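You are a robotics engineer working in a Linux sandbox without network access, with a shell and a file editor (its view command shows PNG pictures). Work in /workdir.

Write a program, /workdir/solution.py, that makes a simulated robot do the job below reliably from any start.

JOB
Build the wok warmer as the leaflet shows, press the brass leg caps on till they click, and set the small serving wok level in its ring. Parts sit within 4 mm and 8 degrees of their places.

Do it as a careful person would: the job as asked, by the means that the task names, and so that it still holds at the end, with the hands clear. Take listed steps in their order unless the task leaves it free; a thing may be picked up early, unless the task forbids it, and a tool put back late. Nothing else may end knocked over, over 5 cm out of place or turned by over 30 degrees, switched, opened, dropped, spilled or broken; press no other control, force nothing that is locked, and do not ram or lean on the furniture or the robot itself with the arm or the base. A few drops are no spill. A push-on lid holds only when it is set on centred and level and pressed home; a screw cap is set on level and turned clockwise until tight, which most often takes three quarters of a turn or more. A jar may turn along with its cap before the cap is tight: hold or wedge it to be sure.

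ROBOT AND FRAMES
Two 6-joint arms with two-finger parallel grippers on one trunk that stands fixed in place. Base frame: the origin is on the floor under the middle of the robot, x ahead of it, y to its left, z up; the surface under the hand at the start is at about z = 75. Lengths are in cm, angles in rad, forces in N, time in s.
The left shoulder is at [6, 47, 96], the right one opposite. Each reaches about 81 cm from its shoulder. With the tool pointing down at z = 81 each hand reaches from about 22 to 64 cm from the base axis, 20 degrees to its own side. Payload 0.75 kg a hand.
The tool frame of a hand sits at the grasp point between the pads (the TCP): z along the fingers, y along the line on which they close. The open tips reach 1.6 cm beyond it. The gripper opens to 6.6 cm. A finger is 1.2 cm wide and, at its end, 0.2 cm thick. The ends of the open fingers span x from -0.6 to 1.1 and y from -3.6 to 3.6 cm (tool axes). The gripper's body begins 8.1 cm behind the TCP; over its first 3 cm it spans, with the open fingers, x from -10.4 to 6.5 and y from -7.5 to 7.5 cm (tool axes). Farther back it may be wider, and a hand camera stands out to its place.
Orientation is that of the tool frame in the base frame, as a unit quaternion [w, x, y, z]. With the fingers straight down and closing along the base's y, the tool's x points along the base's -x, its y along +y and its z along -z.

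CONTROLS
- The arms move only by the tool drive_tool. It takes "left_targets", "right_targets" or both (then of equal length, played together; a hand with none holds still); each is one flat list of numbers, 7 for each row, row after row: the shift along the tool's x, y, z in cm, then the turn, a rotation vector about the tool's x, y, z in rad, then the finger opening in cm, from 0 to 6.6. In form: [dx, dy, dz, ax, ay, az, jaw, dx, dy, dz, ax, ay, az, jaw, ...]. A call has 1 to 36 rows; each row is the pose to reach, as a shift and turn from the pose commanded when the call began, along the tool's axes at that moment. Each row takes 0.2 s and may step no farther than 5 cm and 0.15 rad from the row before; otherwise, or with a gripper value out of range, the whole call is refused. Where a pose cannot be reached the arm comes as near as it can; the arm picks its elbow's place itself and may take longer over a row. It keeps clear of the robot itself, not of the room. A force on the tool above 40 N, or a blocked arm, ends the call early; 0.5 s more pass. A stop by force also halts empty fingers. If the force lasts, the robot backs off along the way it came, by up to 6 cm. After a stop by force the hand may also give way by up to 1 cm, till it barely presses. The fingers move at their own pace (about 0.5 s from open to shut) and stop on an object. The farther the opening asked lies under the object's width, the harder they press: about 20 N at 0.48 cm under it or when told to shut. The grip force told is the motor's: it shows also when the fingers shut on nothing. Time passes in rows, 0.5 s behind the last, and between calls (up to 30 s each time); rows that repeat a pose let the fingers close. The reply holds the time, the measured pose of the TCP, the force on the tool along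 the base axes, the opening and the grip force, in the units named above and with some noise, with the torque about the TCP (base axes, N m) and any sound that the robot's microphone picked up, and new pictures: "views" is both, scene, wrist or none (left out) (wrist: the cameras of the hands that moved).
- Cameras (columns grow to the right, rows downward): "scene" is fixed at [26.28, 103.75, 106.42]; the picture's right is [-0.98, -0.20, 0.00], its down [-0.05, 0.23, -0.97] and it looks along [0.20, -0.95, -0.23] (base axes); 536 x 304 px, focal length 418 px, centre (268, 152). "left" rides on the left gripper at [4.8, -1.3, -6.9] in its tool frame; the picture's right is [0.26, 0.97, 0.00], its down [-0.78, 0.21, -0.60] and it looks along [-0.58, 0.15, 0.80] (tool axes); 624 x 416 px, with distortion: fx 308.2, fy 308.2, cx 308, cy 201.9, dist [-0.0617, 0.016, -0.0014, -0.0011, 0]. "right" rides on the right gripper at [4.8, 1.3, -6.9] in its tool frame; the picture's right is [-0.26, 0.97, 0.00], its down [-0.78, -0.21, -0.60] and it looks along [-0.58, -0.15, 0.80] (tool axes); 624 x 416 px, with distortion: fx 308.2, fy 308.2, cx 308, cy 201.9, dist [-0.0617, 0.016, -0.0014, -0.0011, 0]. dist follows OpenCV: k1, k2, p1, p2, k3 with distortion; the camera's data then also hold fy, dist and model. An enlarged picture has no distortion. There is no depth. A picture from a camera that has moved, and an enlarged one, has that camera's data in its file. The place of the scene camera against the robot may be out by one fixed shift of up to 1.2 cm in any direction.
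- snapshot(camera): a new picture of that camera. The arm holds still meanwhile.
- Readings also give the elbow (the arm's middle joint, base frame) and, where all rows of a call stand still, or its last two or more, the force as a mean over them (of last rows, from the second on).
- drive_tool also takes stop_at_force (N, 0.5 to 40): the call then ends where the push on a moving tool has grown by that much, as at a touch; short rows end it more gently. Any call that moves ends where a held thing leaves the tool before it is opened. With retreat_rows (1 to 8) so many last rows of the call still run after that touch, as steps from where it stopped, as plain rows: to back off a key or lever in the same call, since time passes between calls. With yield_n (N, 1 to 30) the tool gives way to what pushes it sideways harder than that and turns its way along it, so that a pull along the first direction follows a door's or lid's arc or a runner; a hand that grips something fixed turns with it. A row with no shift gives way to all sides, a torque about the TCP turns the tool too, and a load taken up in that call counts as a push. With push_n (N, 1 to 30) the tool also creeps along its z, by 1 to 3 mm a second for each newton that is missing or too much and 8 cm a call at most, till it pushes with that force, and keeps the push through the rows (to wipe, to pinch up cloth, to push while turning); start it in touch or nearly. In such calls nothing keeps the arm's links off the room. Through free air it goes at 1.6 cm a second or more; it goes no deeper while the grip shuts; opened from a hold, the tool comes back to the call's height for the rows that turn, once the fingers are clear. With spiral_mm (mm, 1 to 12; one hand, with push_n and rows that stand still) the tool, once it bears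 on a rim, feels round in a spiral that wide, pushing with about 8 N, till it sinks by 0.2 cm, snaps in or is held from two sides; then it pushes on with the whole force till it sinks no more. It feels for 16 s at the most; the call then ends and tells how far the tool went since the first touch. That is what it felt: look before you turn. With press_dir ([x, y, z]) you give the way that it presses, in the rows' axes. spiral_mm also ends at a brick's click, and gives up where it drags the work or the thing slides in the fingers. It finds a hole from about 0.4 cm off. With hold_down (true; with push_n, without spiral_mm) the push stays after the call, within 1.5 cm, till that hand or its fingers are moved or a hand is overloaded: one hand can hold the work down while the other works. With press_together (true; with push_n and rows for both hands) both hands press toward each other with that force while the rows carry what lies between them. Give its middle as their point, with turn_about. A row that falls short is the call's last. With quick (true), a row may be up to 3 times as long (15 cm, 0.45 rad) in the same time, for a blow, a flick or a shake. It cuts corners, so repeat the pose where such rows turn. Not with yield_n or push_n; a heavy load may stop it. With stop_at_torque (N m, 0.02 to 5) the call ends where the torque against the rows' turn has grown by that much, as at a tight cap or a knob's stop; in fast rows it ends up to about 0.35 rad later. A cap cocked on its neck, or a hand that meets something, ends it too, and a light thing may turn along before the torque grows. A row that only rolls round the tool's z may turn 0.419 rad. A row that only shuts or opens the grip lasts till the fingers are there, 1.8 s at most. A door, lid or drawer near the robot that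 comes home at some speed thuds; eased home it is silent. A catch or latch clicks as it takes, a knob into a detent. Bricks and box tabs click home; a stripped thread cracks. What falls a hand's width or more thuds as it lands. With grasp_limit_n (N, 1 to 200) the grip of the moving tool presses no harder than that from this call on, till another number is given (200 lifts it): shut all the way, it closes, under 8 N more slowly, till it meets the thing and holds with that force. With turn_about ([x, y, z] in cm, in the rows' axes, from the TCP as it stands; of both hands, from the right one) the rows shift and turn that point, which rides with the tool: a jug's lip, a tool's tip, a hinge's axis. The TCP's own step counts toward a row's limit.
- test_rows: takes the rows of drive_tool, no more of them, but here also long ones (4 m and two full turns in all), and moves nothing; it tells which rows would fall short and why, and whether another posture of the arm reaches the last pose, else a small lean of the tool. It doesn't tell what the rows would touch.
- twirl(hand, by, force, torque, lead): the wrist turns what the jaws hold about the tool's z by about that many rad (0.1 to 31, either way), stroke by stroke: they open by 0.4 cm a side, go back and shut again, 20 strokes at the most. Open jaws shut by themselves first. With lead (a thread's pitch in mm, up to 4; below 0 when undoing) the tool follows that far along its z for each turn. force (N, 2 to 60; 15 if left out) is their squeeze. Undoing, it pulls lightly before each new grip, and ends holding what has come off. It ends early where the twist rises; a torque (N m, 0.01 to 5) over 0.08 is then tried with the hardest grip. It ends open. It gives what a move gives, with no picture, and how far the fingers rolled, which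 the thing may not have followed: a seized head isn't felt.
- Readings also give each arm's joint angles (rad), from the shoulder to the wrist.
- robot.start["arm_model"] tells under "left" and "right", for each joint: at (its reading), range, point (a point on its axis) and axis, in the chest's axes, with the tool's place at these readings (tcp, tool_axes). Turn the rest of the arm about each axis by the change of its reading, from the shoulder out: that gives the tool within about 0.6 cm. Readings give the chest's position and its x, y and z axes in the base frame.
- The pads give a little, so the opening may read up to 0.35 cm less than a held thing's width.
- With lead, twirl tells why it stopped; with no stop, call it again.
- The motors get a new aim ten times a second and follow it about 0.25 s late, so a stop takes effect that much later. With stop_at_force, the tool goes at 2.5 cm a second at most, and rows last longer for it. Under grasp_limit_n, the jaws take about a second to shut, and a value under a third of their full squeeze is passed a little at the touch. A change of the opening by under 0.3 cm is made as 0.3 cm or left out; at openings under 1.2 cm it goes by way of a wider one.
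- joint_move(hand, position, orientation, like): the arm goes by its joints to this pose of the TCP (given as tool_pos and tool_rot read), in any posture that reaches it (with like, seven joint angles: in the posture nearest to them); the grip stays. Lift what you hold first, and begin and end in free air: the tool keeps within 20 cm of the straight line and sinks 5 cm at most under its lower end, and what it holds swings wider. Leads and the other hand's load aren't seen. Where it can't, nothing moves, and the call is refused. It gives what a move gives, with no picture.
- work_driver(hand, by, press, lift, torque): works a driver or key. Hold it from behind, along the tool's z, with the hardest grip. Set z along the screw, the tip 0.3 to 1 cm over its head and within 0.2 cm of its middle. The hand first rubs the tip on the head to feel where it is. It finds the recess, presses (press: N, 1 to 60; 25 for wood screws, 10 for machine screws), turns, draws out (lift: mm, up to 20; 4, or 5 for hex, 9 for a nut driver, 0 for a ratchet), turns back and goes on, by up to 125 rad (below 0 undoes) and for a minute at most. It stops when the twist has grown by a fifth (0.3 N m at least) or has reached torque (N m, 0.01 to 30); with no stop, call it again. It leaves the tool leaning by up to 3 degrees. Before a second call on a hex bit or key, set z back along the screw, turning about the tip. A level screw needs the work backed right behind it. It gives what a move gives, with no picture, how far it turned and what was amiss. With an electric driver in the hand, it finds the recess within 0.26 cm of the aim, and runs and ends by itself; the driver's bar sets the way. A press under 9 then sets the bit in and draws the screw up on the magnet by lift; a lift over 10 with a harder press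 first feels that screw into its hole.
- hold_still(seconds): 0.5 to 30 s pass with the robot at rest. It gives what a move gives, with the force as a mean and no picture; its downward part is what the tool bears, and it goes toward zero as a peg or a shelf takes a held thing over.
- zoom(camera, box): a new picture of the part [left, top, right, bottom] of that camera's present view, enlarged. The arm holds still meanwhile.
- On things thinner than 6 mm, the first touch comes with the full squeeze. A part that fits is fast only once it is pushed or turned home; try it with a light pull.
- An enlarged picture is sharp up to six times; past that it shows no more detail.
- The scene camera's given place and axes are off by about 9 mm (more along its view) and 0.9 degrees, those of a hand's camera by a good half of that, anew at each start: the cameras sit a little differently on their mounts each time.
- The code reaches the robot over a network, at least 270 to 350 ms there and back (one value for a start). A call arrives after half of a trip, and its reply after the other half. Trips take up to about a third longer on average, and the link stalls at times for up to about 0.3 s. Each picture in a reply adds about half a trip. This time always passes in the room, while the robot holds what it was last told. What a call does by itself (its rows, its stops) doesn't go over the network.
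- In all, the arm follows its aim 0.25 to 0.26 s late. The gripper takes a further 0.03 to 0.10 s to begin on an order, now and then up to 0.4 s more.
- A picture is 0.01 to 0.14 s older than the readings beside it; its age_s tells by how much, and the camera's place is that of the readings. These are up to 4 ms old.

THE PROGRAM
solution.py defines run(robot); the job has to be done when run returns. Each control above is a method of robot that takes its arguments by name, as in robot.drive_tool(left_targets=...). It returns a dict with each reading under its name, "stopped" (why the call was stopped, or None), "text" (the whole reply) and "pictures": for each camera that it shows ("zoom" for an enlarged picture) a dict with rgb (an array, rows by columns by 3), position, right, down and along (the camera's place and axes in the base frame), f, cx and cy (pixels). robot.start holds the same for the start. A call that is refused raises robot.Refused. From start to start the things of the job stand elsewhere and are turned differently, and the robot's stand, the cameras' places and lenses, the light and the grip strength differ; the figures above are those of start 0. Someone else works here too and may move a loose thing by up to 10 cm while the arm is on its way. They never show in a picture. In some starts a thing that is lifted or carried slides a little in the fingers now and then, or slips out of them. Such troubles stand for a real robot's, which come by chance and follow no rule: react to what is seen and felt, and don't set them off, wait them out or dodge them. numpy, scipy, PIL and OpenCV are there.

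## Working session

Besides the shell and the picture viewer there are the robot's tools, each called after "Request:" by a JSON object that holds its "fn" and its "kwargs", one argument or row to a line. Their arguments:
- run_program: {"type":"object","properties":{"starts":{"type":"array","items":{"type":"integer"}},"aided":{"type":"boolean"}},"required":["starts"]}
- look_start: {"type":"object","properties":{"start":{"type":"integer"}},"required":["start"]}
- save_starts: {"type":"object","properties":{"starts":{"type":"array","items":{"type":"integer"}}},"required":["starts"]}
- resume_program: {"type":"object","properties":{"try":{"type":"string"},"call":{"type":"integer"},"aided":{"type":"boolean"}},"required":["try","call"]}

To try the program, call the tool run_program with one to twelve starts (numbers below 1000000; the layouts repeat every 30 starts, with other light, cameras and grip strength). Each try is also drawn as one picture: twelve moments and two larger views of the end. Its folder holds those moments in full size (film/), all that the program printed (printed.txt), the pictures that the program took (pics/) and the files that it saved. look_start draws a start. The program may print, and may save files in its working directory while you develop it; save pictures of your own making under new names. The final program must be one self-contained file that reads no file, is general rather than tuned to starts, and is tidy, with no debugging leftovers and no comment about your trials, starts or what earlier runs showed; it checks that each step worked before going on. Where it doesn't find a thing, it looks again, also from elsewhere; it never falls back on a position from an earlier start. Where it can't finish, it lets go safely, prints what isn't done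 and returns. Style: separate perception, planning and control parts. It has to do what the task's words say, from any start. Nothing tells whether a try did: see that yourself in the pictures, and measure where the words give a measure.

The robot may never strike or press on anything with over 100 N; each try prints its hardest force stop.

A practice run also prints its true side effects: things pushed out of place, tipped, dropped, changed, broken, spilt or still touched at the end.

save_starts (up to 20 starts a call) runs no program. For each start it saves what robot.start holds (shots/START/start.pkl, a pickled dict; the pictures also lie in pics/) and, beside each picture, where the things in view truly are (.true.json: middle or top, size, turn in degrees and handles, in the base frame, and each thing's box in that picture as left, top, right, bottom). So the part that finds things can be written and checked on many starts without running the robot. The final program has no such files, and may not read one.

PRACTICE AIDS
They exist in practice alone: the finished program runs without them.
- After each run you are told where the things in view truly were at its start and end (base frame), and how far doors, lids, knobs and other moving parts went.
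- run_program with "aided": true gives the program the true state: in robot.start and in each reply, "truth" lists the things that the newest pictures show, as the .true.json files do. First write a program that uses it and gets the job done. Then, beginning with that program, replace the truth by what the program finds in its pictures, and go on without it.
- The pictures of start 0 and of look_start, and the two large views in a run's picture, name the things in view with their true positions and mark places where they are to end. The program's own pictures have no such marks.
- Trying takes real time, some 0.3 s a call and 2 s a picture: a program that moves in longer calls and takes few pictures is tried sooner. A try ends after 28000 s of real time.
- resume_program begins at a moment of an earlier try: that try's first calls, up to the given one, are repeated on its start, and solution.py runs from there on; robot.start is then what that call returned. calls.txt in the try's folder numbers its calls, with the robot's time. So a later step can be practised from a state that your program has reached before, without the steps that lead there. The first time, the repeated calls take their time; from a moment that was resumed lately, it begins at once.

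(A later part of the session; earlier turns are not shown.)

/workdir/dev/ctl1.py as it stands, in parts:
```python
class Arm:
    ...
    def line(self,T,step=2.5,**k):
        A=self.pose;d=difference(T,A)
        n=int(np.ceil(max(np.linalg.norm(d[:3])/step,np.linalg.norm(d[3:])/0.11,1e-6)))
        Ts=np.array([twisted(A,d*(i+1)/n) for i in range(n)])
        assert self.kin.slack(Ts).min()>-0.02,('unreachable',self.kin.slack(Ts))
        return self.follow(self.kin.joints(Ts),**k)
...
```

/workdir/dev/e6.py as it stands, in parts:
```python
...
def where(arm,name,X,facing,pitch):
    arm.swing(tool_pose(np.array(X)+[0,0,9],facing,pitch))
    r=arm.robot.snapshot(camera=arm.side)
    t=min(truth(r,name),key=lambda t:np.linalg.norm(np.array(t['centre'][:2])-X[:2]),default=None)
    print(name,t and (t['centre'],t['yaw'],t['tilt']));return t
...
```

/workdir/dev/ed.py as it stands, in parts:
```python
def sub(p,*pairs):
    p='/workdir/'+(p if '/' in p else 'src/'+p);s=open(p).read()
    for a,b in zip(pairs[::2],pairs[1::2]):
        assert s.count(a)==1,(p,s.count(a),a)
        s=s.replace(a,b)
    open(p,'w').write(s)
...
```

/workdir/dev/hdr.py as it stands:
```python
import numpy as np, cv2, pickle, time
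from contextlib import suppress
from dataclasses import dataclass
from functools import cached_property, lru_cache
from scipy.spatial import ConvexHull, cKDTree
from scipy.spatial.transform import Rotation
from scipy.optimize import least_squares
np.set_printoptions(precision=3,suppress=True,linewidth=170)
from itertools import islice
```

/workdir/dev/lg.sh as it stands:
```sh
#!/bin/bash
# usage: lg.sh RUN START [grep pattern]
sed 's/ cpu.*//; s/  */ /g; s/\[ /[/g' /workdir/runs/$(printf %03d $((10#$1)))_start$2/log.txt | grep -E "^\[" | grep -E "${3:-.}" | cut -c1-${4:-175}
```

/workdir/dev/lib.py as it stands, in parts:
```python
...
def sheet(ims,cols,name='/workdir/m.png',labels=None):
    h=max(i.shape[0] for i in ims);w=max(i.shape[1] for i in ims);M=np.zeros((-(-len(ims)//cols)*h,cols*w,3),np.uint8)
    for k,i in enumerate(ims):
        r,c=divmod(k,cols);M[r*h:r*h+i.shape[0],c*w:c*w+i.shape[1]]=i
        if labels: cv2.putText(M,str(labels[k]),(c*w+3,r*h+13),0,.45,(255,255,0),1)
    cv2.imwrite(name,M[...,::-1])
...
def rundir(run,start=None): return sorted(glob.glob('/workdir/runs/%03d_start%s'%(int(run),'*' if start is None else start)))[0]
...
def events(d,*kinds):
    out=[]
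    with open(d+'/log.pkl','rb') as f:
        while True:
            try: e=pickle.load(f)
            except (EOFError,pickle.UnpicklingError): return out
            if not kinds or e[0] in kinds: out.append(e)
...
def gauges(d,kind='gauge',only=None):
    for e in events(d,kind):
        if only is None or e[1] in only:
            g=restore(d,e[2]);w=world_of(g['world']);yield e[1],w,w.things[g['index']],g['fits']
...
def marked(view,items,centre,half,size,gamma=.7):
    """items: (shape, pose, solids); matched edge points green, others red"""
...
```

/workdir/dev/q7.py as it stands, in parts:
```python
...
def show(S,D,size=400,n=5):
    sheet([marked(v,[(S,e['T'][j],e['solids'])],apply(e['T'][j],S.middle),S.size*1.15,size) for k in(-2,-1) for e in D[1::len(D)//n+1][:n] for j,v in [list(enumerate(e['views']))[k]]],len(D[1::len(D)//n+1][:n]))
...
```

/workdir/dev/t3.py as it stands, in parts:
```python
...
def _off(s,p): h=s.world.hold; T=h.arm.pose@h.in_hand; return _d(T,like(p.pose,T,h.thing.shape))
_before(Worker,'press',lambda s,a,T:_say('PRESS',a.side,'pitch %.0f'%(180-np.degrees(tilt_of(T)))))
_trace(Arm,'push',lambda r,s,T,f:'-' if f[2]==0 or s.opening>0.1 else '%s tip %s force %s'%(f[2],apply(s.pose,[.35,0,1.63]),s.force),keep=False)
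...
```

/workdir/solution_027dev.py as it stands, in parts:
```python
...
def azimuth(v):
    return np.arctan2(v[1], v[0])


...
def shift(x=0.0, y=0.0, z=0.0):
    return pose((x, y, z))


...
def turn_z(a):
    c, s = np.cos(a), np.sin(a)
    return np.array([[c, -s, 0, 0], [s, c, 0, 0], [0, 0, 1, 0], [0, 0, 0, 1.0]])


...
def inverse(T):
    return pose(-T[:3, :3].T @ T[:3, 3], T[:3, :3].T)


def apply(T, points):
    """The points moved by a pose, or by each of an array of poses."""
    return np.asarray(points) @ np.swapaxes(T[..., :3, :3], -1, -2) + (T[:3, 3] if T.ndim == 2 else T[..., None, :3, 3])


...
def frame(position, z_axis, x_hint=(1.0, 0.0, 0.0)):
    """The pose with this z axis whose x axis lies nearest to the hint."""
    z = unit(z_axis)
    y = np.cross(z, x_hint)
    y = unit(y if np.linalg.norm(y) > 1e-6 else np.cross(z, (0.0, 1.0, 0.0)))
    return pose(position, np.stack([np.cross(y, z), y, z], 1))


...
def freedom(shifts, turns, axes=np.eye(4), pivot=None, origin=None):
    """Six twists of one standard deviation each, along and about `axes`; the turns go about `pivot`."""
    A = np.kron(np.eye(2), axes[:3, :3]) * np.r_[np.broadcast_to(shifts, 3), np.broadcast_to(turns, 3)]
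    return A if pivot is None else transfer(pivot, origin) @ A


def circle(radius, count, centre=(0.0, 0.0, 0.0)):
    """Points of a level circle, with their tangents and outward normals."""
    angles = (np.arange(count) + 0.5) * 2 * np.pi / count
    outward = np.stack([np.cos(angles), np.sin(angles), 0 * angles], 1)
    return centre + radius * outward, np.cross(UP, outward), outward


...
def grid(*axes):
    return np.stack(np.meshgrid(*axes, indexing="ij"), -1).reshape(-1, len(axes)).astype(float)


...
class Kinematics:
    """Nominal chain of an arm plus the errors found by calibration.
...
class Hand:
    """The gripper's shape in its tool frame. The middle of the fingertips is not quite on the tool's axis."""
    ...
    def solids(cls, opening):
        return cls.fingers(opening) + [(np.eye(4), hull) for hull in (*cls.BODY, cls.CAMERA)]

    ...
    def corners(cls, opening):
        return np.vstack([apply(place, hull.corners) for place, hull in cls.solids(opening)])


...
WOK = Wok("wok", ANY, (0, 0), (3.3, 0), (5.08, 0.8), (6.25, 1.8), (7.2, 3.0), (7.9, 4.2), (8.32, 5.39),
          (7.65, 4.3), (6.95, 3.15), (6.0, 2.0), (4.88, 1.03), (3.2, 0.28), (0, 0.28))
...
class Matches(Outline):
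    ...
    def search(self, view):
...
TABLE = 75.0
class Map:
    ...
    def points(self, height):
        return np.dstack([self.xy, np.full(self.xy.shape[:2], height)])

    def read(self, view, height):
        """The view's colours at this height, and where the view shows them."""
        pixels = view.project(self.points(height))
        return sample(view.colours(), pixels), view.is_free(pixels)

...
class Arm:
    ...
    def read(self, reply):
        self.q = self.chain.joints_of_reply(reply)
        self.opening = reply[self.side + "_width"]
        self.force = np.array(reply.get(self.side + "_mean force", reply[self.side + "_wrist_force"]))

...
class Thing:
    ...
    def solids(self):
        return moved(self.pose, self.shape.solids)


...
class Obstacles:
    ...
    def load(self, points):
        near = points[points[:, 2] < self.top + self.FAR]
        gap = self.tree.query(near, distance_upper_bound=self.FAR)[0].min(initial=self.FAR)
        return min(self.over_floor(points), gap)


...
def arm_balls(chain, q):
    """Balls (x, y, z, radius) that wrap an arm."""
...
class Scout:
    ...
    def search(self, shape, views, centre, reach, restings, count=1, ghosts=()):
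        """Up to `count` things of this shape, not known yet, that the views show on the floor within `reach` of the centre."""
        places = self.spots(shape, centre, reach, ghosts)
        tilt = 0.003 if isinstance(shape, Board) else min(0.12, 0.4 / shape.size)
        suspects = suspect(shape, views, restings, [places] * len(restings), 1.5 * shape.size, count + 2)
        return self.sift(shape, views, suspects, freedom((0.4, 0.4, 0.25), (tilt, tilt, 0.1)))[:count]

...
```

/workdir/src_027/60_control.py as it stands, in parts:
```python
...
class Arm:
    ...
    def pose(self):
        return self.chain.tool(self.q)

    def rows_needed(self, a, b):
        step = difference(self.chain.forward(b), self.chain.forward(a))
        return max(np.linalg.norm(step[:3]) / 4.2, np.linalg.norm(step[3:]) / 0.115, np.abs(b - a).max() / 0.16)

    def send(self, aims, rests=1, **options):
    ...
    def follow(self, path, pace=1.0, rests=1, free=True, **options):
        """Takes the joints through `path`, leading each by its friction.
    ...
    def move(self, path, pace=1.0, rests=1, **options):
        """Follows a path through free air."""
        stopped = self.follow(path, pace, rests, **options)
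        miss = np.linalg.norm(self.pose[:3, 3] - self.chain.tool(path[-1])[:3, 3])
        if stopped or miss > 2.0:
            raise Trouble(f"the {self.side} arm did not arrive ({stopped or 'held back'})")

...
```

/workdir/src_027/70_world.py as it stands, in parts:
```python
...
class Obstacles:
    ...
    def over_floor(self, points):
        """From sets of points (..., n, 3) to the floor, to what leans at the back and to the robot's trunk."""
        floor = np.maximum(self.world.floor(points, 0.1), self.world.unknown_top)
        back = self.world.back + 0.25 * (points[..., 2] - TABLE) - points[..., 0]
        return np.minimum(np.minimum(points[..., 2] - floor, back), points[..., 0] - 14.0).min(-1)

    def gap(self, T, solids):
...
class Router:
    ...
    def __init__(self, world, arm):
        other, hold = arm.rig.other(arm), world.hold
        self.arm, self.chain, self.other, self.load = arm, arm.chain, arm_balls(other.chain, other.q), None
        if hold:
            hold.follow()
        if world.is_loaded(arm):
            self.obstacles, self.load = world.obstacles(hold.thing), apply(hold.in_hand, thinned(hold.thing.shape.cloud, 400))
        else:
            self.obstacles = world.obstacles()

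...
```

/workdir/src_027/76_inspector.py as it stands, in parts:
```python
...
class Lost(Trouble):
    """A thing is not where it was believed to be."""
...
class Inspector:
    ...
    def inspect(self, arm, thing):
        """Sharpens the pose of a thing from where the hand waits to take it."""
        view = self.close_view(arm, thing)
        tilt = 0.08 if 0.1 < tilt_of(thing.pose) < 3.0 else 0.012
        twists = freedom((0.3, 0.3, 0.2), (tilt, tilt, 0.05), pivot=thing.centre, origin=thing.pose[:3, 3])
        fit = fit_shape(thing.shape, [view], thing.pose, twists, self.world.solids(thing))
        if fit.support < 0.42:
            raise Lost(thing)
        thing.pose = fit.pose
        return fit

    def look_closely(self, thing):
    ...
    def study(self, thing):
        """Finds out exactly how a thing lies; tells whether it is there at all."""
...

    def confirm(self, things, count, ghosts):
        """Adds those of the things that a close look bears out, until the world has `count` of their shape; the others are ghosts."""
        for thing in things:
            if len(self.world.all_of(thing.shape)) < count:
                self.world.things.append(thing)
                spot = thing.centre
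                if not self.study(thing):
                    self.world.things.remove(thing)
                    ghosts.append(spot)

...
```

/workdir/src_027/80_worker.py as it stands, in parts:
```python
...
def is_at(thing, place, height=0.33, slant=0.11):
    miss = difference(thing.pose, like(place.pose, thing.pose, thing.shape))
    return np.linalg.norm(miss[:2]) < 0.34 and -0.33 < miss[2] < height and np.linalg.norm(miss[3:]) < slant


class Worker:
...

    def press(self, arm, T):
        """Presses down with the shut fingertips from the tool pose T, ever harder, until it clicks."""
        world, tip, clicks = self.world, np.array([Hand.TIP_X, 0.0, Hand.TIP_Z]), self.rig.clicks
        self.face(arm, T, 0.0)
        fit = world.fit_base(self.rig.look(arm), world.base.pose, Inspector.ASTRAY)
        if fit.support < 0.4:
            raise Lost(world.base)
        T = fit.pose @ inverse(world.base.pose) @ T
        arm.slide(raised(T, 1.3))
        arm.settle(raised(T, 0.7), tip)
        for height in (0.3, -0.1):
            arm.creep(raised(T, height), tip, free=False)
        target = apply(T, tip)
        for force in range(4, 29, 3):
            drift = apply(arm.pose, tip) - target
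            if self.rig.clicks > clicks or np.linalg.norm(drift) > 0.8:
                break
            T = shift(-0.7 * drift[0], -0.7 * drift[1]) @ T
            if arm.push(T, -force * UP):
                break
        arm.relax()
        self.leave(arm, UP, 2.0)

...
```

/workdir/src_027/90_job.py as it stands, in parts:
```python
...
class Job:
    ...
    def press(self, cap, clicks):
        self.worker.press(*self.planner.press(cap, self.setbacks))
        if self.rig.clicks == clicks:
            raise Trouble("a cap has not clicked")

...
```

```bash
cd /workdir/dev; cp ../solution_027dev.py ../solution.py; cat > _t.py <<'E'
from lib import *
import re,collections
np.set_printoptions(precision=2,suppress=True,linewidth=200)
D=pickle.load(open('/workdir/runs/029_start0/reach.pkl','rb'))
st=events(rundir(29,0),'start') or events(rundir(27,66),'start')
st=st[0][2]['reply']
ch={s:Kinematics(s,st) for s in('left','right')}
print(collections.Counter(re.sub(r'[-\d.]+','N',t.split(';')[0]) for s,T,q,t in D))
X=[];y=[];sh=[]
for s,T,q,t in D:
    B=arm_balls(ch[s],q)
    if s=='left': B[:,1]*=-1
    if 'every row' in t: X.append(B);y.append(0);sh.append(0)
    elif "body" in t and 'joint' not in t.split(';')[0]: X.append(B);y.append(1);sh.append(float(re.search(r'short by ([\d.]+) cm',t).group(1)))
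X=np.array(X);y=np.array(y);sh=np.array(sh);print(len(y),y.sum())
pickle.dump((X,y,sh),open('trunk.pkl','wb'))
def gap(X,p):
    x,hw,z0,z1,r=p
    d=np.stack([X[...,0]-x+r,np.abs(X[...,1])-hw+r,np.maximum(z0-X[...,2],X[...,2]-z1)+r],-1)
    return (np.linalg.norm(np.maximum(d,0),axis=-1)+np.minimum(d.max(-1),0)-r-X[...,3]).min(-1)
best=[]
for p in grid(np.arange(8,20,1),np.arange(8,32,2),(60,80,85,90),(100,110,120,140),(0,4,8)):
    g=gap(X,p); best.append((((g<0)!=y).sum(),tuple(p)))
for b in sorted(best)[:10]: print(b)
p=sorted(best)[0][1];g=gap(X,p)
print(np.sort(g[y==1])[::-1][:20]);print(np.sort(g[y==0])[:20])
E
python _t.py
```

```text
Counter({'every row is in reach': 373, "right hand would fall short: row N (row N: the arm would meet the robot's body": 85, 'right hand would fall short: row N (row N: joint N at its end (N is at the shoulder)': 45, "left hand would fall short: row N (row N: the arm would meet the robot's body": 27, 'left hand would fall short: row N (row N: joint N at its end (N is at the shoulder)': 10})
485 112
(np.int64(72), (np.float64(14.0), np.float64(20.0), np.float64(60.0), np.float64(100.0), np.float64(8.0)))
(np.int64(72), (np.float64(14.0), np.float64(22.0), np.float64(60.0), np.float64(100.0), np.float64(8.0)))
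(np.int64(73), (np.float64(14.0), np.float64(24.0), np.float64(60.0), np.float64(100.0), np.float64(8.0)))
(np.int64(74), (np.float64(14.0), np.float64(26.0), np.float64(60.0), np.float64(100.0), np.float64(8.0)))
(np.int64(75), (np.float64(14.0), np.float64(14.0), np.float64(60.0), np.float64(100.0), np.float64(8.0)))
(np.int64(77), (np.float64(13.0), np.float64(24.0), np.float64(60.0), np.float64(100.0), np.float64(8.0)))
(np.int64(77), (np.float64(13.0), np.float64(26.0), np.float64(60.0), np.float64(100.0), np.float64(8.0)))
(np.int64(77), (np.float64(14.0), np.float64(16.0), np.float64(60.0), np.float64(100.0), np.float64(8.0)))
(np.int64(77), (np.float64(14.0), np.float64(18.0), np.float64(60.0), np.float64(100.0), np.float64(8.0)))
(np.int64(77), (np.float64(15.0), np.float64(10.0), np.float64(60.0), np.float64(100.0), np.float64(8.0)))
[6.   5.14 5.08 4.81 4.56 3.87 3.83 2.77 2.73 2.65 2.53 2.26 2.12 2.04 1.88 1.88 1.8  1.79 1.62 1.6 ]
[-5.15 -4.74 -3.78 -3.19 -3.05 -2.89 -2.8  -2.44 -2.41 -2.17 -1.97 -1.73 -1.7  -1.69 -1.57 -1.49 -1.48 -1.45 -1.41 -1.39]
```

View /workdir/runs/029_start0/film.png

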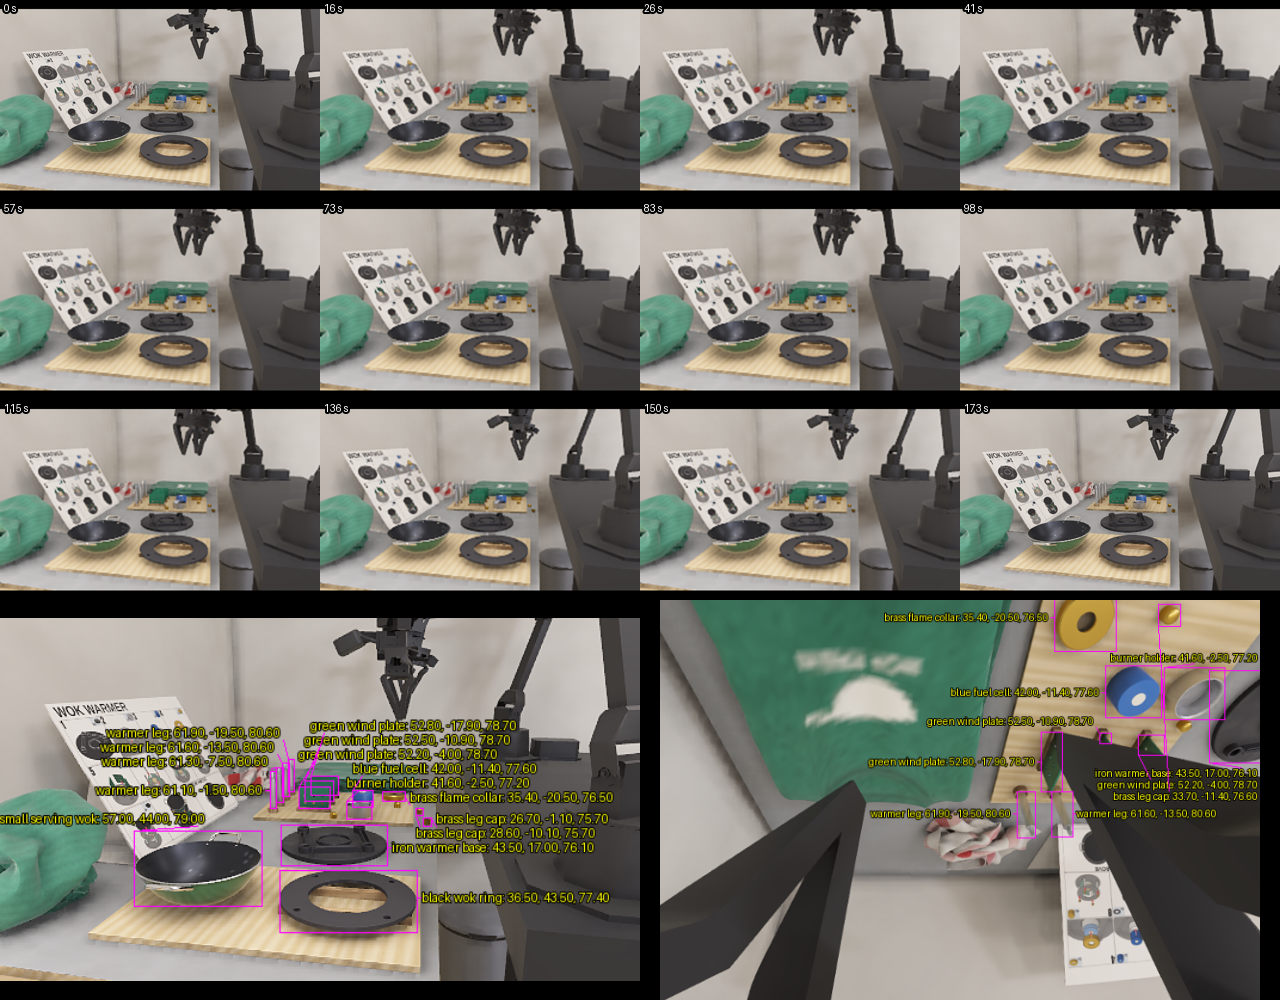

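```bash
cd /workdir/dev; cat > _t.py <<'E'
from lib import *
from scipy.optimize import minimize
np.set_printoptions(precision=2,suppress=True,linewidth=200)
X,y,sh=pickle.load(open('trunk.pkl','rb'))
# capsule trunk, free radii per ball
for k in range(X.shape[1]):
    r=np.hypot(X[:,k,0],X[:,k,1])
    print(k,'free min r %.1f'%r[y==0].min(), 'hit below that',(r[y==1]<r[y==0].min()).sum(), '| x: %.1f'%X[y==0,k,0].min())
r=np.hypot(X[...,0],X[...,1]); lim=r[y==0].min(0)
un=(y==1)&~(r<lim).any(1)
print(un.sum())
for i in np.where(un)[0][:45]: print(sh[i],X[i,0,:3],X[i,6,:3],X[i,18,:3],X[i,13,:3],(r[i]-lim).min().round(1),(r[i]-lim).argmin())
E
python _t.py
```

```text
0 free min r 19.4 hit below that 2 | x: 19.0
1 free min r 15.2 hit below that 0 | x: 14.4
2 free min r 16.3 hit below that 5 | x: 15.0
3 free min r 12.6 hit below that 0 | x: 12.0
4 free min r 14.4 hit below that 5 | x: 13.0
5 free min r 14.7 hit below that 1 | x: 14.6
6 free min r 16.1 hit below that 0 | x: 14.4
7 free min r 15.8 hit below that 0 | x: 15.4
8 free min r 14.4 hit below that 0 | x: 12.3
9 free min r 47.4 hit below that 0 | x: 6.0
10 free min r 40.4 hit below that 1 | x: 5.0
11 free min r 33.6 hit below that 1 | x: 4.1
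12 free min r 27.1 hit below that 2 | x: 3.1
13 free min r 21.4 hit below that 2 | x: 2.1
14 free min r 17.9 hit below that 2 | x: 5.3
15 free min r 15.5 hit below that 2 | x: 8.1
16 free min r 13.7 hit below that 2 | x: 8.7
17 free min r 13.5 hit below that 1 | x: 9.3
18 free min r 13.6 hit below that 0 | x: 9.8
103
1.0 [22.51 14.91 77.4 ] [22.8  14.13 90.42] [26.47  4.14 93.13] [ 16.59 -20.53 107.06] 0.0 9
2.5 [20.33 -5.94 77.5 ] [26.67 -8.8  88.53] [20.26 -5.91 96.97] [ 13.11 -26.52 117.57] 0.0 9
3.0 [23.25 -2.13 77.45] [23.64 -3.34 90.42] [20.55  6.24 94.82] [ 13.43 -19.81 107.88] 0.0 9
3.3 [21.73 -1.35 77.5 ] [24.82  3.43 89.23] [20.51 -3.23 96.84] [ 13.27 -25.09 116.06] 0.0 9
1.3 [23.55  7.79 77.95] [25.88  2.27 89.53] [22.88  9.4  97.35] [ 14.48 -18.67 103.81] 0.0 9
2.7 [ 20.08 -10.12  77.5 ] [26.2  -7.49 88.71] [ 19.54 -10.35  96.96] [ 12.73 -28.78 119.63] 0.0 9
0.8 [22.92 -9.47 77.48] [20.86 -5.94 89.87] [ 25.33 -13.59  96.36] [ 15.79 -30.09 119.53] 0.0 9
6.3 [ 19.3  -19.31  77.41] [ 19.1  -18.96  90.45] [13.9  -9.78 93.51] [ 10.36 -26.44 118.22] 0.0 9
1.7 [ 26.04 -15.69  77.44] [ 24.83 -18.49  90.11] [ 17.34 -11.68  94.39] [ 12.14 -27.9  119.08] 0.0 9
5.4 [20.36  7.3  77.49] [22.04 11.96 89.55] [19.19  4.08 96.66] [ 12.63 -21.32 111.22] 0.0 9
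1.7 [27.2   3.41 77.29] [22.92  1.28 89.42] [13.54 -4.41 88.75] [ 10.44 -21.91 112.92] 0.0 9
3.7 [ 22.12 -13.29  77.45] [ 23.18 -14.62  90.38] [16.97 -6.89 95.1 ] [ 11.72 -26.07 117.56] 0.0 9
3.1 [20.76 -6.83 77.47] [18.36 -4.9  90.14] [ 25.65 -10.76  95.91] [ 16.05 -28.46 118.15] 0.0 9
7.9 [ 19.07 -31.3   77.58] [ 18.93 -33.19  90.48] [ 19.65 -23.36  95.35] [ 13.47 -34.06 122.69] 0.0 9
5.6 [ 19.27 -10.19  77.49] [15.89 -5.89 89.33] [ 19.32 -13.27  96.72] [ 12.66 -30.13 120.63] 0.0 9
1.8 [21.73 -8.09 77.37] [ 22.77 -10.25  90.18] [ 27.52 -20.05  91.59] [ 19.04 -30.67 118.34] 0.0 9
3.6 [ 20.61 -22.83  77.47] [ 20.15 -25.99  90.11] [ 26.04 -18.56  95.67] [ 16.45 -32.17 120.62] 0.0 9
3.8 [ 23.41 -18.67  77.36] [ 22.37 -18.22  90.35] [ 12.54 -13.97  92.82] [  9.83 -27.65 119.38] 0.0 9
4.0 [ 20.29 -13.76  77.43] [ 19.95 -13.2   90.46] [ 25.25 -21.99  94.37] [ 16.78 -32.99 120.96] 0.0 9
3.4 [23.13  5.14 76.68] [24.15  4.17 89.64] [14.17  1.89 93.66] [ 10.28 -21.39 112.17] 0.0 9
1.1 [ 23.64 -26.29  77.5 ] [ 27.75 -21.29  88.82] [ 23.05 -26.99  96.95] [ 14.33 -37.23 123.76] 0.0 9
2.5 [ 22.76 -24.2   77.5 ] [ 26.75 -20.26  89.27] [ 20.83 -25.62  96.82] [ 13.31 -36.45 123.76] 0.0 9
3.7 [ 25.09 -34.91  77.39] [ 23.32 -31.06  89.72] [ 18.75 -21.07  89.53] [ 15.18 -28.33 118.42] 0.0 9
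1.2 [ 20.21 -18.94  84.52] [ 19.67 -13.94  96.55] [ 20.57 -22.24 103.7 ] [ 10.11 -40.01 125.49] 0.0 9
0.7 [ 24.55 -22.45  77.33] [ 26.63 -18.08  89.43] [22.94 -7.74 89.99] [ 15.81 -24.28 113.98] 0.0 9
3.1 [ 22.65 -18.59  77.49] [ 21.37 -23.14  89.64] [ 20.8  -14.53  96.44] [ 13.48 -30.58 120.7 ] 0.0 9
5.2 [19.64 -9.46 77.49] [ 22.33 -13.57  89.57] [18.94 -5.84 96.61] [ 12.51 -26.31 117.57] 0.0 9
2.9 [22.09  3.7  77.48] [25.44  1.39 89.86] [21.68  9.69 96.  ] [ 13.92 -18.36 103.26] 0.0 9
4.3 [20.8  18.3  77.39] [21.39 17.14 90.37] [26.23  7.55 92.69] [ 16.38 -19.   102.6 ] 0.0 9
3.5 [ 19.64 -14.2   77.32] [ 23.29 -15.99  89.7 ] [ 33.17 -20.82  89.66] [ 22.71 -30.89 115.91] 0.0 9
2.7 [24.88 -5.54 77.35] [21.7  -3.69 89.86] [17.87  6.55 90.9 ] [ 12.26 -18.77 105.97] 0.0 9
2.8 [ 22.4  -10.2   77.42] [24.45 -7.54 90.02] [15.48 -2.56 93.94] [ 11.01 -23.51 114.94] 0.0 9
2.9 [21.35 -1.53 77.5 ] [25.75  2.9  88.95] [20.42 -2.46 96.92] [ 13.21 -24.73 115.69] 0.0 9
3.8 [ 20.55 -22.21  77.48] [ 17.31 -20.17  89.95] [ 24.93 -24.95  96.25] [ 15.71 -35.69 122.71] 0.0 9
2.6 [20.24  1.32 77.4 ] [21.23  0.66 90.38] [30.16 -5.27 92.8 ] [ 18.87 -24.77 112.61] 0.0 9
4.0 [20.44 -1.62 77.46] [19.08  0.4  90.27] [24.47 -7.59 95.55] [ 15.5  -26.73 116.84] 0.0 9
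8.0 [ 19.24 -29.29  77.37] [ 18.33 -27.26  90.22] [ 17.57 -16.43  91.89] [ 13.1  -28.25 119.1 ] 0.0 9
5.5 [21.38 -2.6  76.78] [19.71 -1.28 89.64] [18.2   9.39 91.79] [ 12.3  -17.87 102.85] 0.0 9
1.3 [ 20.51 -17.15  77.48] [ 17.15 -16.09  90.03] [ 25.88 -18.86  96.12] [ 16.19 -32.58 120.97] 0.0 9
4.4 [20.11 -1.92 77.46] [19.1  -3.78 90.32] [23.77  4.79 95.37] [ 15.04 -20.66 108.65] 0.0 9
3.9 [22.35  0.03 77.43] [22.72 -0.42 90.46] [16.22  7.55 94.31] [ 11.24 -19.05 107.26] 0.0 9
5.7 [19.58 -0.21 77.49] [20.63  5.   89.4 ] [19.01 -3.01 96.75] [ 12.52 -24.95 116.16] 0.0 9
1.5 [ 20.72 -19.13  82.72] [ 23.38 -13.5   94.18] [ 20.16 -20.34 102.15] [ 10.9  -37.77 124.74] 0.0 9
3.3 [20.23  1.42 77.35] [22.32 -0.84 90.02] [29.73 -8.91 90.84] [ 19.29 -25.67 113.43] 0.0 9
0.5 [ 29.06 -26.64  77.31] [ 26.35 -22.26  89.29] [ 15.93 -18.79  89.35] [ 13.03 -27.02 118.06] 0.0 9
```

```bash
cd /workdir/dev; cat > _t.py <<'E'
from lib import *
import re
from scipy.optimize import minimize
np.set_printoptions(precision=2,suppress=True,linewidth=200)
D=pickle.load(open('/workdir/runs/029_start0/reach.pkl','rb'))
R=[]
for s,T,q,t in D:
    if 'every row' in t: R.append((T,0,0,s))
    elif "body" in t and 'joint' not in t.split(';')[0]: R.append((T,1,float(re.search(r'short by ([\d.]+) cm',t).group(1)),s))
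T=np.array([r[0] for r in R]);y=np.array([r[1] for r in R]);sh=np.array([r[2] for r in R])
im=np.full((900,1300,3),255,np.uint8)
for k,back in enumerate((0,5,10,20)):
    p=(T@shift(z=-back))[:,:3,3]
    for (x,yy,z),h in zip(p,y):
        cv2.circle(im,(int(k*320+(x-8)*9),int(400-(z-74)*8)),2,(255,0,0) if h else (0,160,0),-1)
        cv2.circle(im,(int(k*320+(x-8)*9),int(660-yy*5)),2,(255,0,0) if h else (0,160,0),-1)
    for x in(10,20,30): cv2.line(im,(k*320+(x-8)*9,0),(k*320+(x-8)*9,900),(200,200,200))
for z in (80,90,100,110): cv2.line(im,(0,400-(z-74)*8),(1300,400-(z-74)*8),(200,200,200))
cv2.imwrite('/workdir/m.png',im[...,::-1])
E
python _t.py
```

```text
(no output)
```

View /workdir/m.png

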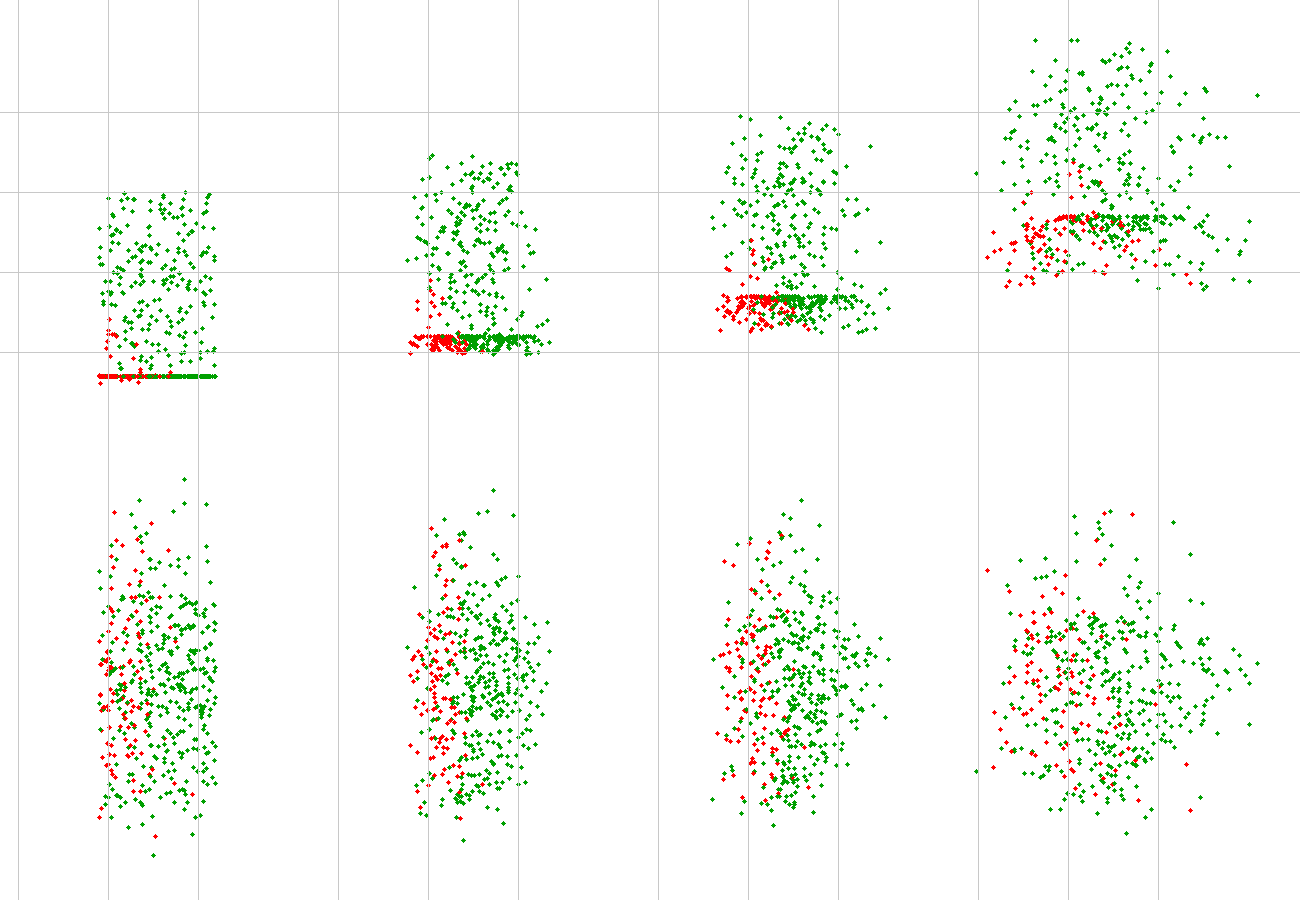

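```bash
cd /workdir/dev; cat > _u.py <<'E'
exec(open('_t.py').read().split('im=np.full')[0])
C=apply(T,Hand.corners(6.6))
best=[]
for x,z in grid(np.arange(10,20,.25),np.arange(80,96,.5)):
    g=np.maximum(C[...,0]-x,C[...,2]-z).min(-1); best.append((((g<0)!=y).sum(),((g>0)&(y==1)).sum(),x,z))
for b in sorted(best)[:6]: print(b)
print('no misses',sorted(b for b in best if b[1]<=1)[:5])
_,_,x,z=sorted(best)[0]
G=np.maximum(C[...,0]-x,C[...,2]-z);g=G.min(-1)
for i in np.where((g<0)!=y)[0]: print(y[i],sh[i],g[i].round(2),Hand.corners(6.6)[G[i].argmin()],C[i,G[i].argmin()],R[i][3])
E
python _u.py
```

```text
(np.int64(13), np.int64(4), np.float64(17.5), np.float64(82.0))
(np.int64(14), np.int64(7), np.float64(17.25), np.float64(82.0))
(np.int64(16), np.int64(3), np.float64(17.75), np.float64(82.0))
(np.int64(16), np.int64(5), np.float64(17.0), np.float64(83.5))
(np.int64(16), np.int64(6), np.float64(17.75), np.float64(81.5))
(np.int64(16), np.int64(9), np.float64(17.5), np.float64(81.5))
no misses [(np.int64(23), np.int64(1), np.float64(17.5), np.float64(83.5)), (np.int64(26), np.int64(1), np.float64(17.75), np.float64(82.5)), (np.int64(29), np.int64(1), np.float64(17.5), np.float64(84.0)), (np.int64(29), np.int64(1), np.float64(17.75), np.float64(83.0)), (np.int64(31), np.int64(0), np.float64(18.0), np.float64(82.5))]
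0 0.0 -0.32 [ 2.2  7.6 -9.9] [17.18 12.39 81.27] right
1 1.2 0.27 [0.87 3.23 1.63] [ 17.06 -19.78  82.27] right
0 0.0 -0.04 [ 6.7  2.6 -6.9] [17.46 -4.77 81.56] right
0 0.0 -1.18 [ 6.7 -2.6 -9.4] [ 16.32 -25.72  79.89] right
1 0.5 0.26 [ 6.7 -2.6 -9.4] [ 17.76 -25.38  78.55] right
0 0.0 -0.52 [ 6.7  2.6 -9.4] [ 16.7  -18.97  81.48] right
0 0.0 -0.02 [ 6.7  2.6 -6.9] [16.47 -6.53 81.98] right
0 0.0 -0.07 [ 6.7  2.6 -9.4] [17.43  6.17 80.02] left
1 0.6 0.02 [ 6.7  2.6 -6.9] [15.32 16.31 82.02] left
0 0.0 -1.11 [ 6.7 -2.6 -9.4] [16.39 11.82 78.2 ] left
0 0.0 -1.5 [ 6.7  2.6 -6.9] [16.    4.5  79.02] left
1 2.1 0.13 [ 0.87 -3.38  1.63] [17.63 -5.46 78.67] left
0 0.0 -1.21 [ 6.7  2.6 -6.9] [15.47 -1.69 80.79] left
```

```bash
cd /workdir/dev; cat > _u.py <<'E'
exec(open('_t.py').read().split('im=np.full')[0])
d=rundir(27,66)
for e in events(d,'take'):
    if 889<=e[1]<=896:
        T=e[2]['start']
        for back in (0,4):
            C=apply(T@shift(z=-back),Hand.corners(3.1)); G=np.maximum(C[:,0]-17.7,C[:,2]-83.4); print(e[1],back,G.min().round(2),C[G.argmin()])
# how many past takes would be excluded
n=0;tot=0
for d in sorted(glob.glob('/workdir/runs/02[567]_*')):
    for e in events(d,'take'):
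        for T in (e[2]['start'],e[2]['end']):
            g=min(np.maximum((C:=apply(T@shift(z=-b),Hand.corners(3.1)))[:,0]-17.7,C[:,2]-83.4).min() for b in (0,2,4)); tot+=1
            if g<0.5: n+=1; print(d[-12:],e[1],g.round(2),P(T))
print(n,tot)
E
python _u.py
```

```text
889 0 -0.02 [ 17.68 -13.02  82.07]
889 4 -0.15 [ 17.55 -12.05  83.07]
890 0 -0.02 [ 17.68 -13.02  82.07]
890 4 -0.15 [ 17.55 -12.05  83.07]
891 0 -0.02 [ 17.68 -13.02  82.07]
891 4 -0.15 [ 17.55 -12.05  83.07]
892 0 -0.02 [ 17.68 -13.02  82.07]
892 4 -0.15 [ 17.55 -12.05  83.07]
893 0 -0.02 [ 17.68 -13.02  82.07]
893 4 -0.15 [ 17.55 -12.05  83.07]
894 0 8.05 [ 25.75 -23.24  75.89]
894 4 10.84 [ 28.54 -23.63  78.73]
/027_start66 889 -0.15 xyz [ 26.34 -20.49  76.6 ] tilt 135.4 yaw -82.8
/027_start66 890 -0.15 xyz [ 26.34 -20.49  76.6 ] tilt 135.4 yaw -82.8
/027_start66 891 -0.15 xyz [ 26.34 -20.49  76.6 ] tilt 135.4 yaw -82.8
/027_start66 892 -0.15 xyz [ 26.34 -20.49  76.6 ] tilt 135.4 yaw -82.8
/027_start66 893 -0.15 xyz [ 26.34 -20.49  76.6 ] tilt 135.4 yaw -82.8
/027_start86 786 0.02 xyz [ 36.53 -15.65  77.42] tilt 135.0 yaw -30.0
6 1166
```

```bash
cd /workdir/dev; cat > _e.py <<'E'
from ed import *
sub('70_world.py','''        back = self.world.back + 0.25 * (points[..., 2] - TABLE) - points[..., 0]
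        return np.minimum(np.minimum(points[..., 2] - floor, back), points[..., 0] - 14.0).min(-1)
''','''        x, z = points[..., 0], points[..., 2]
        back, trunk = self.world.back + 0.25 * (z - TABLE) - x, np.maximum(x - 18.3, np.minimum(x - 14.0, z - 84.5))
        return np.minimum(z - floor, np.minimum(back, trunk)).min(-1)
''')
sub('76_inspector.py','''    def confirm(self, things''','''    def find_handles(self, wok):
        """Turns the wok about its axis to where views from above show its handles; from the side they hardly show."""
        centred = wok.pose
        if not self.study(wok):
            raise Lost(wok)
        wok.pose = frame(centred[:3, 3], centred[:3, 2], wok.pose[:3, 0])

    def confirm(self, things''')
sub('80_worker.py','''        hold.follow()
        twists = freedom((0.25, 0.2, 0.25), (0.03, 0.08, 0.03), arm.pose, pivot=apply(arm.pose, self.TIPS), origin=thing.pose[:3, 3])
''','''        hold.follow()
        tips, believed = apply(arm.pose, self.TIPS), thing.pose
        twists = freedom((0.25, 0.2, 0.25), (0.03, 0.08, 0.03), arm.pose, pivot=tips, origin=thing.pose[:3, 3])
''','''            hold.follow()
        hold.in_hand = inverse(arm.pose) @ thing.pose
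''','''            hold.follow()
        if thing.shape is WOK:  # the fingers keep their place on its rim
            thing.pose = thing.pose @ turn_z(azimuth(apply(inverse(thing.pose), tips)) - azimuth(apply(inverse(believed), tips)))
        hold.in_hand = inverse(arm.pose) @ thing.pose
''','''            raise Lost(thing)
        if not is_at(thing, move.place''','''            raise Lost(thing)
        if thing.shape is WOK:
            self.inspector.find_handles(thing)
        if not is_at(thing, move.place''','''    def press(self, arm, T):
        """Presses down with the shut fingertips from the tool pose T, ever harder, until it clicks."""''','''    def press(self, arm, T, most):
        """Presses down with the shut fingertips from the tool pose T, ever harder up to `most`, until it clicks."""''',
'range(4, 29, 3)','range(4, most + 1, 3)')
sub('90_job.py','''        self.worker.press(*self.planner.press(cap, self.setbacks))
''','''        """A cap that has clicked as it was set on is pressed too, but more gently."""
        self.worker.press(*self.planner.press(cap, self.setbacks), most=28 if self.rig.clicks == clicks else 16)
''')
sub('60_control.py','''        return max(np.linalg.norm(step[:3]) / 4.2, np.linalg.norm(step[3:]) / 0.115, np.abs(b - a).max() / 0.16)
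''','''        swing = np.abs(b - a).max() / (0.16 * np.clip(min(a[2], b[2]) + 0.1, 0.5, 1))  # a stretched arm swings most
        return max(np.linalg.norm(step[:3]) / 4.2, np.linalg.norm(step[3:]) / 0.115, swing)
''')
E
python _e.py; sed -i "s/lambda s,a,T:_say('PRESS'/lambda s,a,T,most:_say('PRESS',most/" t3.py; ./lg.sh 027 82 . 250 | awk -F'[][ ]' '$2>=360 && $2<=425'
```

```text
[365 793s] lower hand off [-0.05 -0.08 0.46 -0.1 0.17 0.15]
[367 794s] gauge 0.74 moved [0.03 -0.03 0. -0.02 -0.02 0.08] off place [-0.02 -0.11 0.43 -0.12 0.13 0.22] | 0.56/72[-0.13 -0.14 -0.02 0.03] 0.62/272[0.05 -0.02 0.01 -0.13]
[367 794s] thread True
[368 796s] seat True hand off [-0.01 -0.1 0.06 0.08 0.26 0.47] force [-0.3 0.2 2.2]
[373 803s] gauge 0.74 moved [0.01 -0.02 0.03 -0.62 -0.26 -0.06] off place [-0. -0.12 0.08 -0.54 -0.01 0.41] | 0.56/168[-0.1 -0.14 -0.03 0.1 ] 0.66/271[0.06 -0.01 0. -0.13]
[373 803s] STATE wind plate
[373 803s] TAKE wind plate right xyz [51.64 -18.11 75.9 ] tilt 0.0 yaw -0.2 pitch 20/20 cost 2.2 to xyz [40.46 8.38 76. ] tilt 0.0 yaw 31.8
[377 814s] inspect 0.34 moved [0. 0. 0. 0. 0. 0.] xyz [51.64 -18.11 75.9 ] tilt 0.0 yaw -0.2 | 
[377 814s] TROUBLE the wind plate is not where it was | mount:2787 take:2511 meet:2491 inspect:2269
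[377 814s] FIND wind plate [51.64 -18.11 78.7 ] 3
[386 830s] search wind plate [51.5 -18.8 78.9] t3
[390 852s] study 0.65 moved [-0.26 0.1 0.72 2.9 1.65 -0.17] xyz [51.28 -18.58 76.78] tilt 5.7 yaw -0.5 | 
[390 852s] STATE wind plate
[390 852s] TAKE wind plate right xyz [51.28 -18.58 76.78] tilt 5.7 yaw -0.5 pitch 20/20 cost 2.5 to xyz [40.46 8.38 76. ] tilt 0.0 yaw 31.8
[393 858s] inspect 0.44 moved [-0.54 0.25 -0.3 -0.57 -0.09 0.04] xyz [50.73 -18.33 76.48] tilt 5.1 yaw -0.5 | 
[400 869s] clasp width 0.21 off [0.31 -0.4 -0.03 0.12 -0.14 0. ]
[406 881s] gauge 0.72 moved [0.62 0.67 -0.44 0.52 -0.68 0.15] off place [0.44 0.76 2.9 -0.1 -1.31 0.34] | 0.63/106[0.06 -0.15 -0.07 0.18] 0.59/227[0.01 -0.01 -0. -0.16]
[415 893s] gauge 0.72 moved [-0.03 0.02 0.01 0.31 0.47 -0.25] off place [0.06 0.02 2.13 0.78 0.2 -0.32] | 0.61/108[0. -0.17 -0.08 0.01] 0.66/257[0.07 0. 0.01 -0.1 ] 0.58/219[0.01 0. -0.01 -0.15]
[421 904s] lower hand off [0.2 0.33 0.9 0.59 -0.39 0.2 ]
[423 905s] gauge 0.72 moved [-0.06 -0.05 0.03 -0.35 0.18 0.09] off place [0.15 0.28 0.91 0.26 -0.22 0.29] | 0.52/98[0.03 -0.11 -0.07 0.14] 0.65/249[0.06 0. 0.02 -0.09]
[423 905s] thread False
```

```bash
cd /workdir/dev; cat > _t.py <<'E'
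from lib import *
d=rundir(27,82); ims=[];L=[]
for kind,only in(('inspect',(377,393)),('study',(390,))):
    for n,w,th,F in gauges(d,kind,only):
        f=F[0]
        for v in f['views']:
            ims.append(marked(v,[(th.shape,f['pose'],w.solids(th))],th.centre,6.5,440)); L.append('%d %.2f'%(n,f['support']))
sheet(ims,2,labels=L)
E
python _t.py; ./lg.sh 027 82 "inspect|TAKE" 250 | head -14
```

```text
[177 421s] TAKE burner holder left xyz [41.95 0.11 76.4 ] tilt 2.9 yaw 0.0 pitch 7/10 cost 1.8 to xyz [37.41 13.31 76. ] tilt 0.0 yaw -148.2
[181 433s] inspect 0.69 moved [0.28 -0.28 -0.43 -1.91 -1.58 0.01] xyz [42.23 -0.17 75.97] tilt 0.4 yaw -0.0 | 
[216 495s] TAKE fuel cell left xyz [31. -0.98 76.07] tilt 1.2 yaw 0.0 pitch 1/0 cost 1.6 to xyz [37.41 13.31 76.3 ] tilt 0.0 yaw -148.2
[220 506s] inspect 0.73 moved [-0.06 -0.49 -0.15 -1.22 -0.83 -0.12] xyz [30.94 -1.47 75.93] tilt 0.4 yaw -0.1 | 
[254 564s] TAKE flame collar right xyz [32.5 -21.55 76.04] tilt 0.7 yaw 0.0 pitch 29/30 cost 3.9 to xyz [37.41 13.31 78.8 ] tilt 0.0 yaw -148.2
[257 577s] inspect 0.79 moved [-0.41 -0.65 -0.13 -0.43 0.44 -0.08] xyz [32.09 -22.2 75.92] tilt 0.4 yaw -0.1 | 
[293 642s] TAKE wind plate left xyz [51.69 -4.11 75.9 ] tilt 0.0 yaw -0.2 pitch 40/40 cost 12.0 to xyz [42.34 16.36 76. ] tilt 0.0 yaw 121.8
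[298 661s] inspect 0.86 moved [-0.15 -0.64 -0.08 -0.26 0.1 -0.32] xyz [51.54 -4.75 75.82] tilt 0.3 yaw -0.5 | 
[334 730s] TAKE wind plate right xyz [51.67 -11.11 75.9 ] tilt 0.0 yaw -0.2 pitch 30/30 cost 2.7 to xyz [32.48 10.26 76. ] tilt 0.0 yaw -58.2
[337 737s] inspect 0.81 moved [0.1 -0.68 -0.1 0.13 0.26 -0.36] xyz [51.77 -11.79 75.8 ] tilt 0.3 yaw -0.5 | 
[373 803s] TAKE wind plate right xyz [51.64 -18.11 75.9 ] tilt 0.0 yaw -0.2 pitch 20/20 cost 2.2 to xyz [40.46 8.38 76. ] tilt 0.0 yaw 31.8
[377 814s] inspect 0.34 moved [0. 0. 0. 0. 0. 0.] xyz [51.64 -18.11 75.9 ] tilt 0.0 yaw -0.2 | 
[377 814s] TROUBLE the wind plate is not where it was | mount:2787 take:2511 meet:2491 inspect:2269
[390 852s] TAKE wind plate right xyz [51.28 -18.58 76.78] tilt 5.7 yaw -0.5 pitch 20/20 cost 2.5 to xyz [40.46 8.38 76. ] tilt 0.0 yaw 31.8
```

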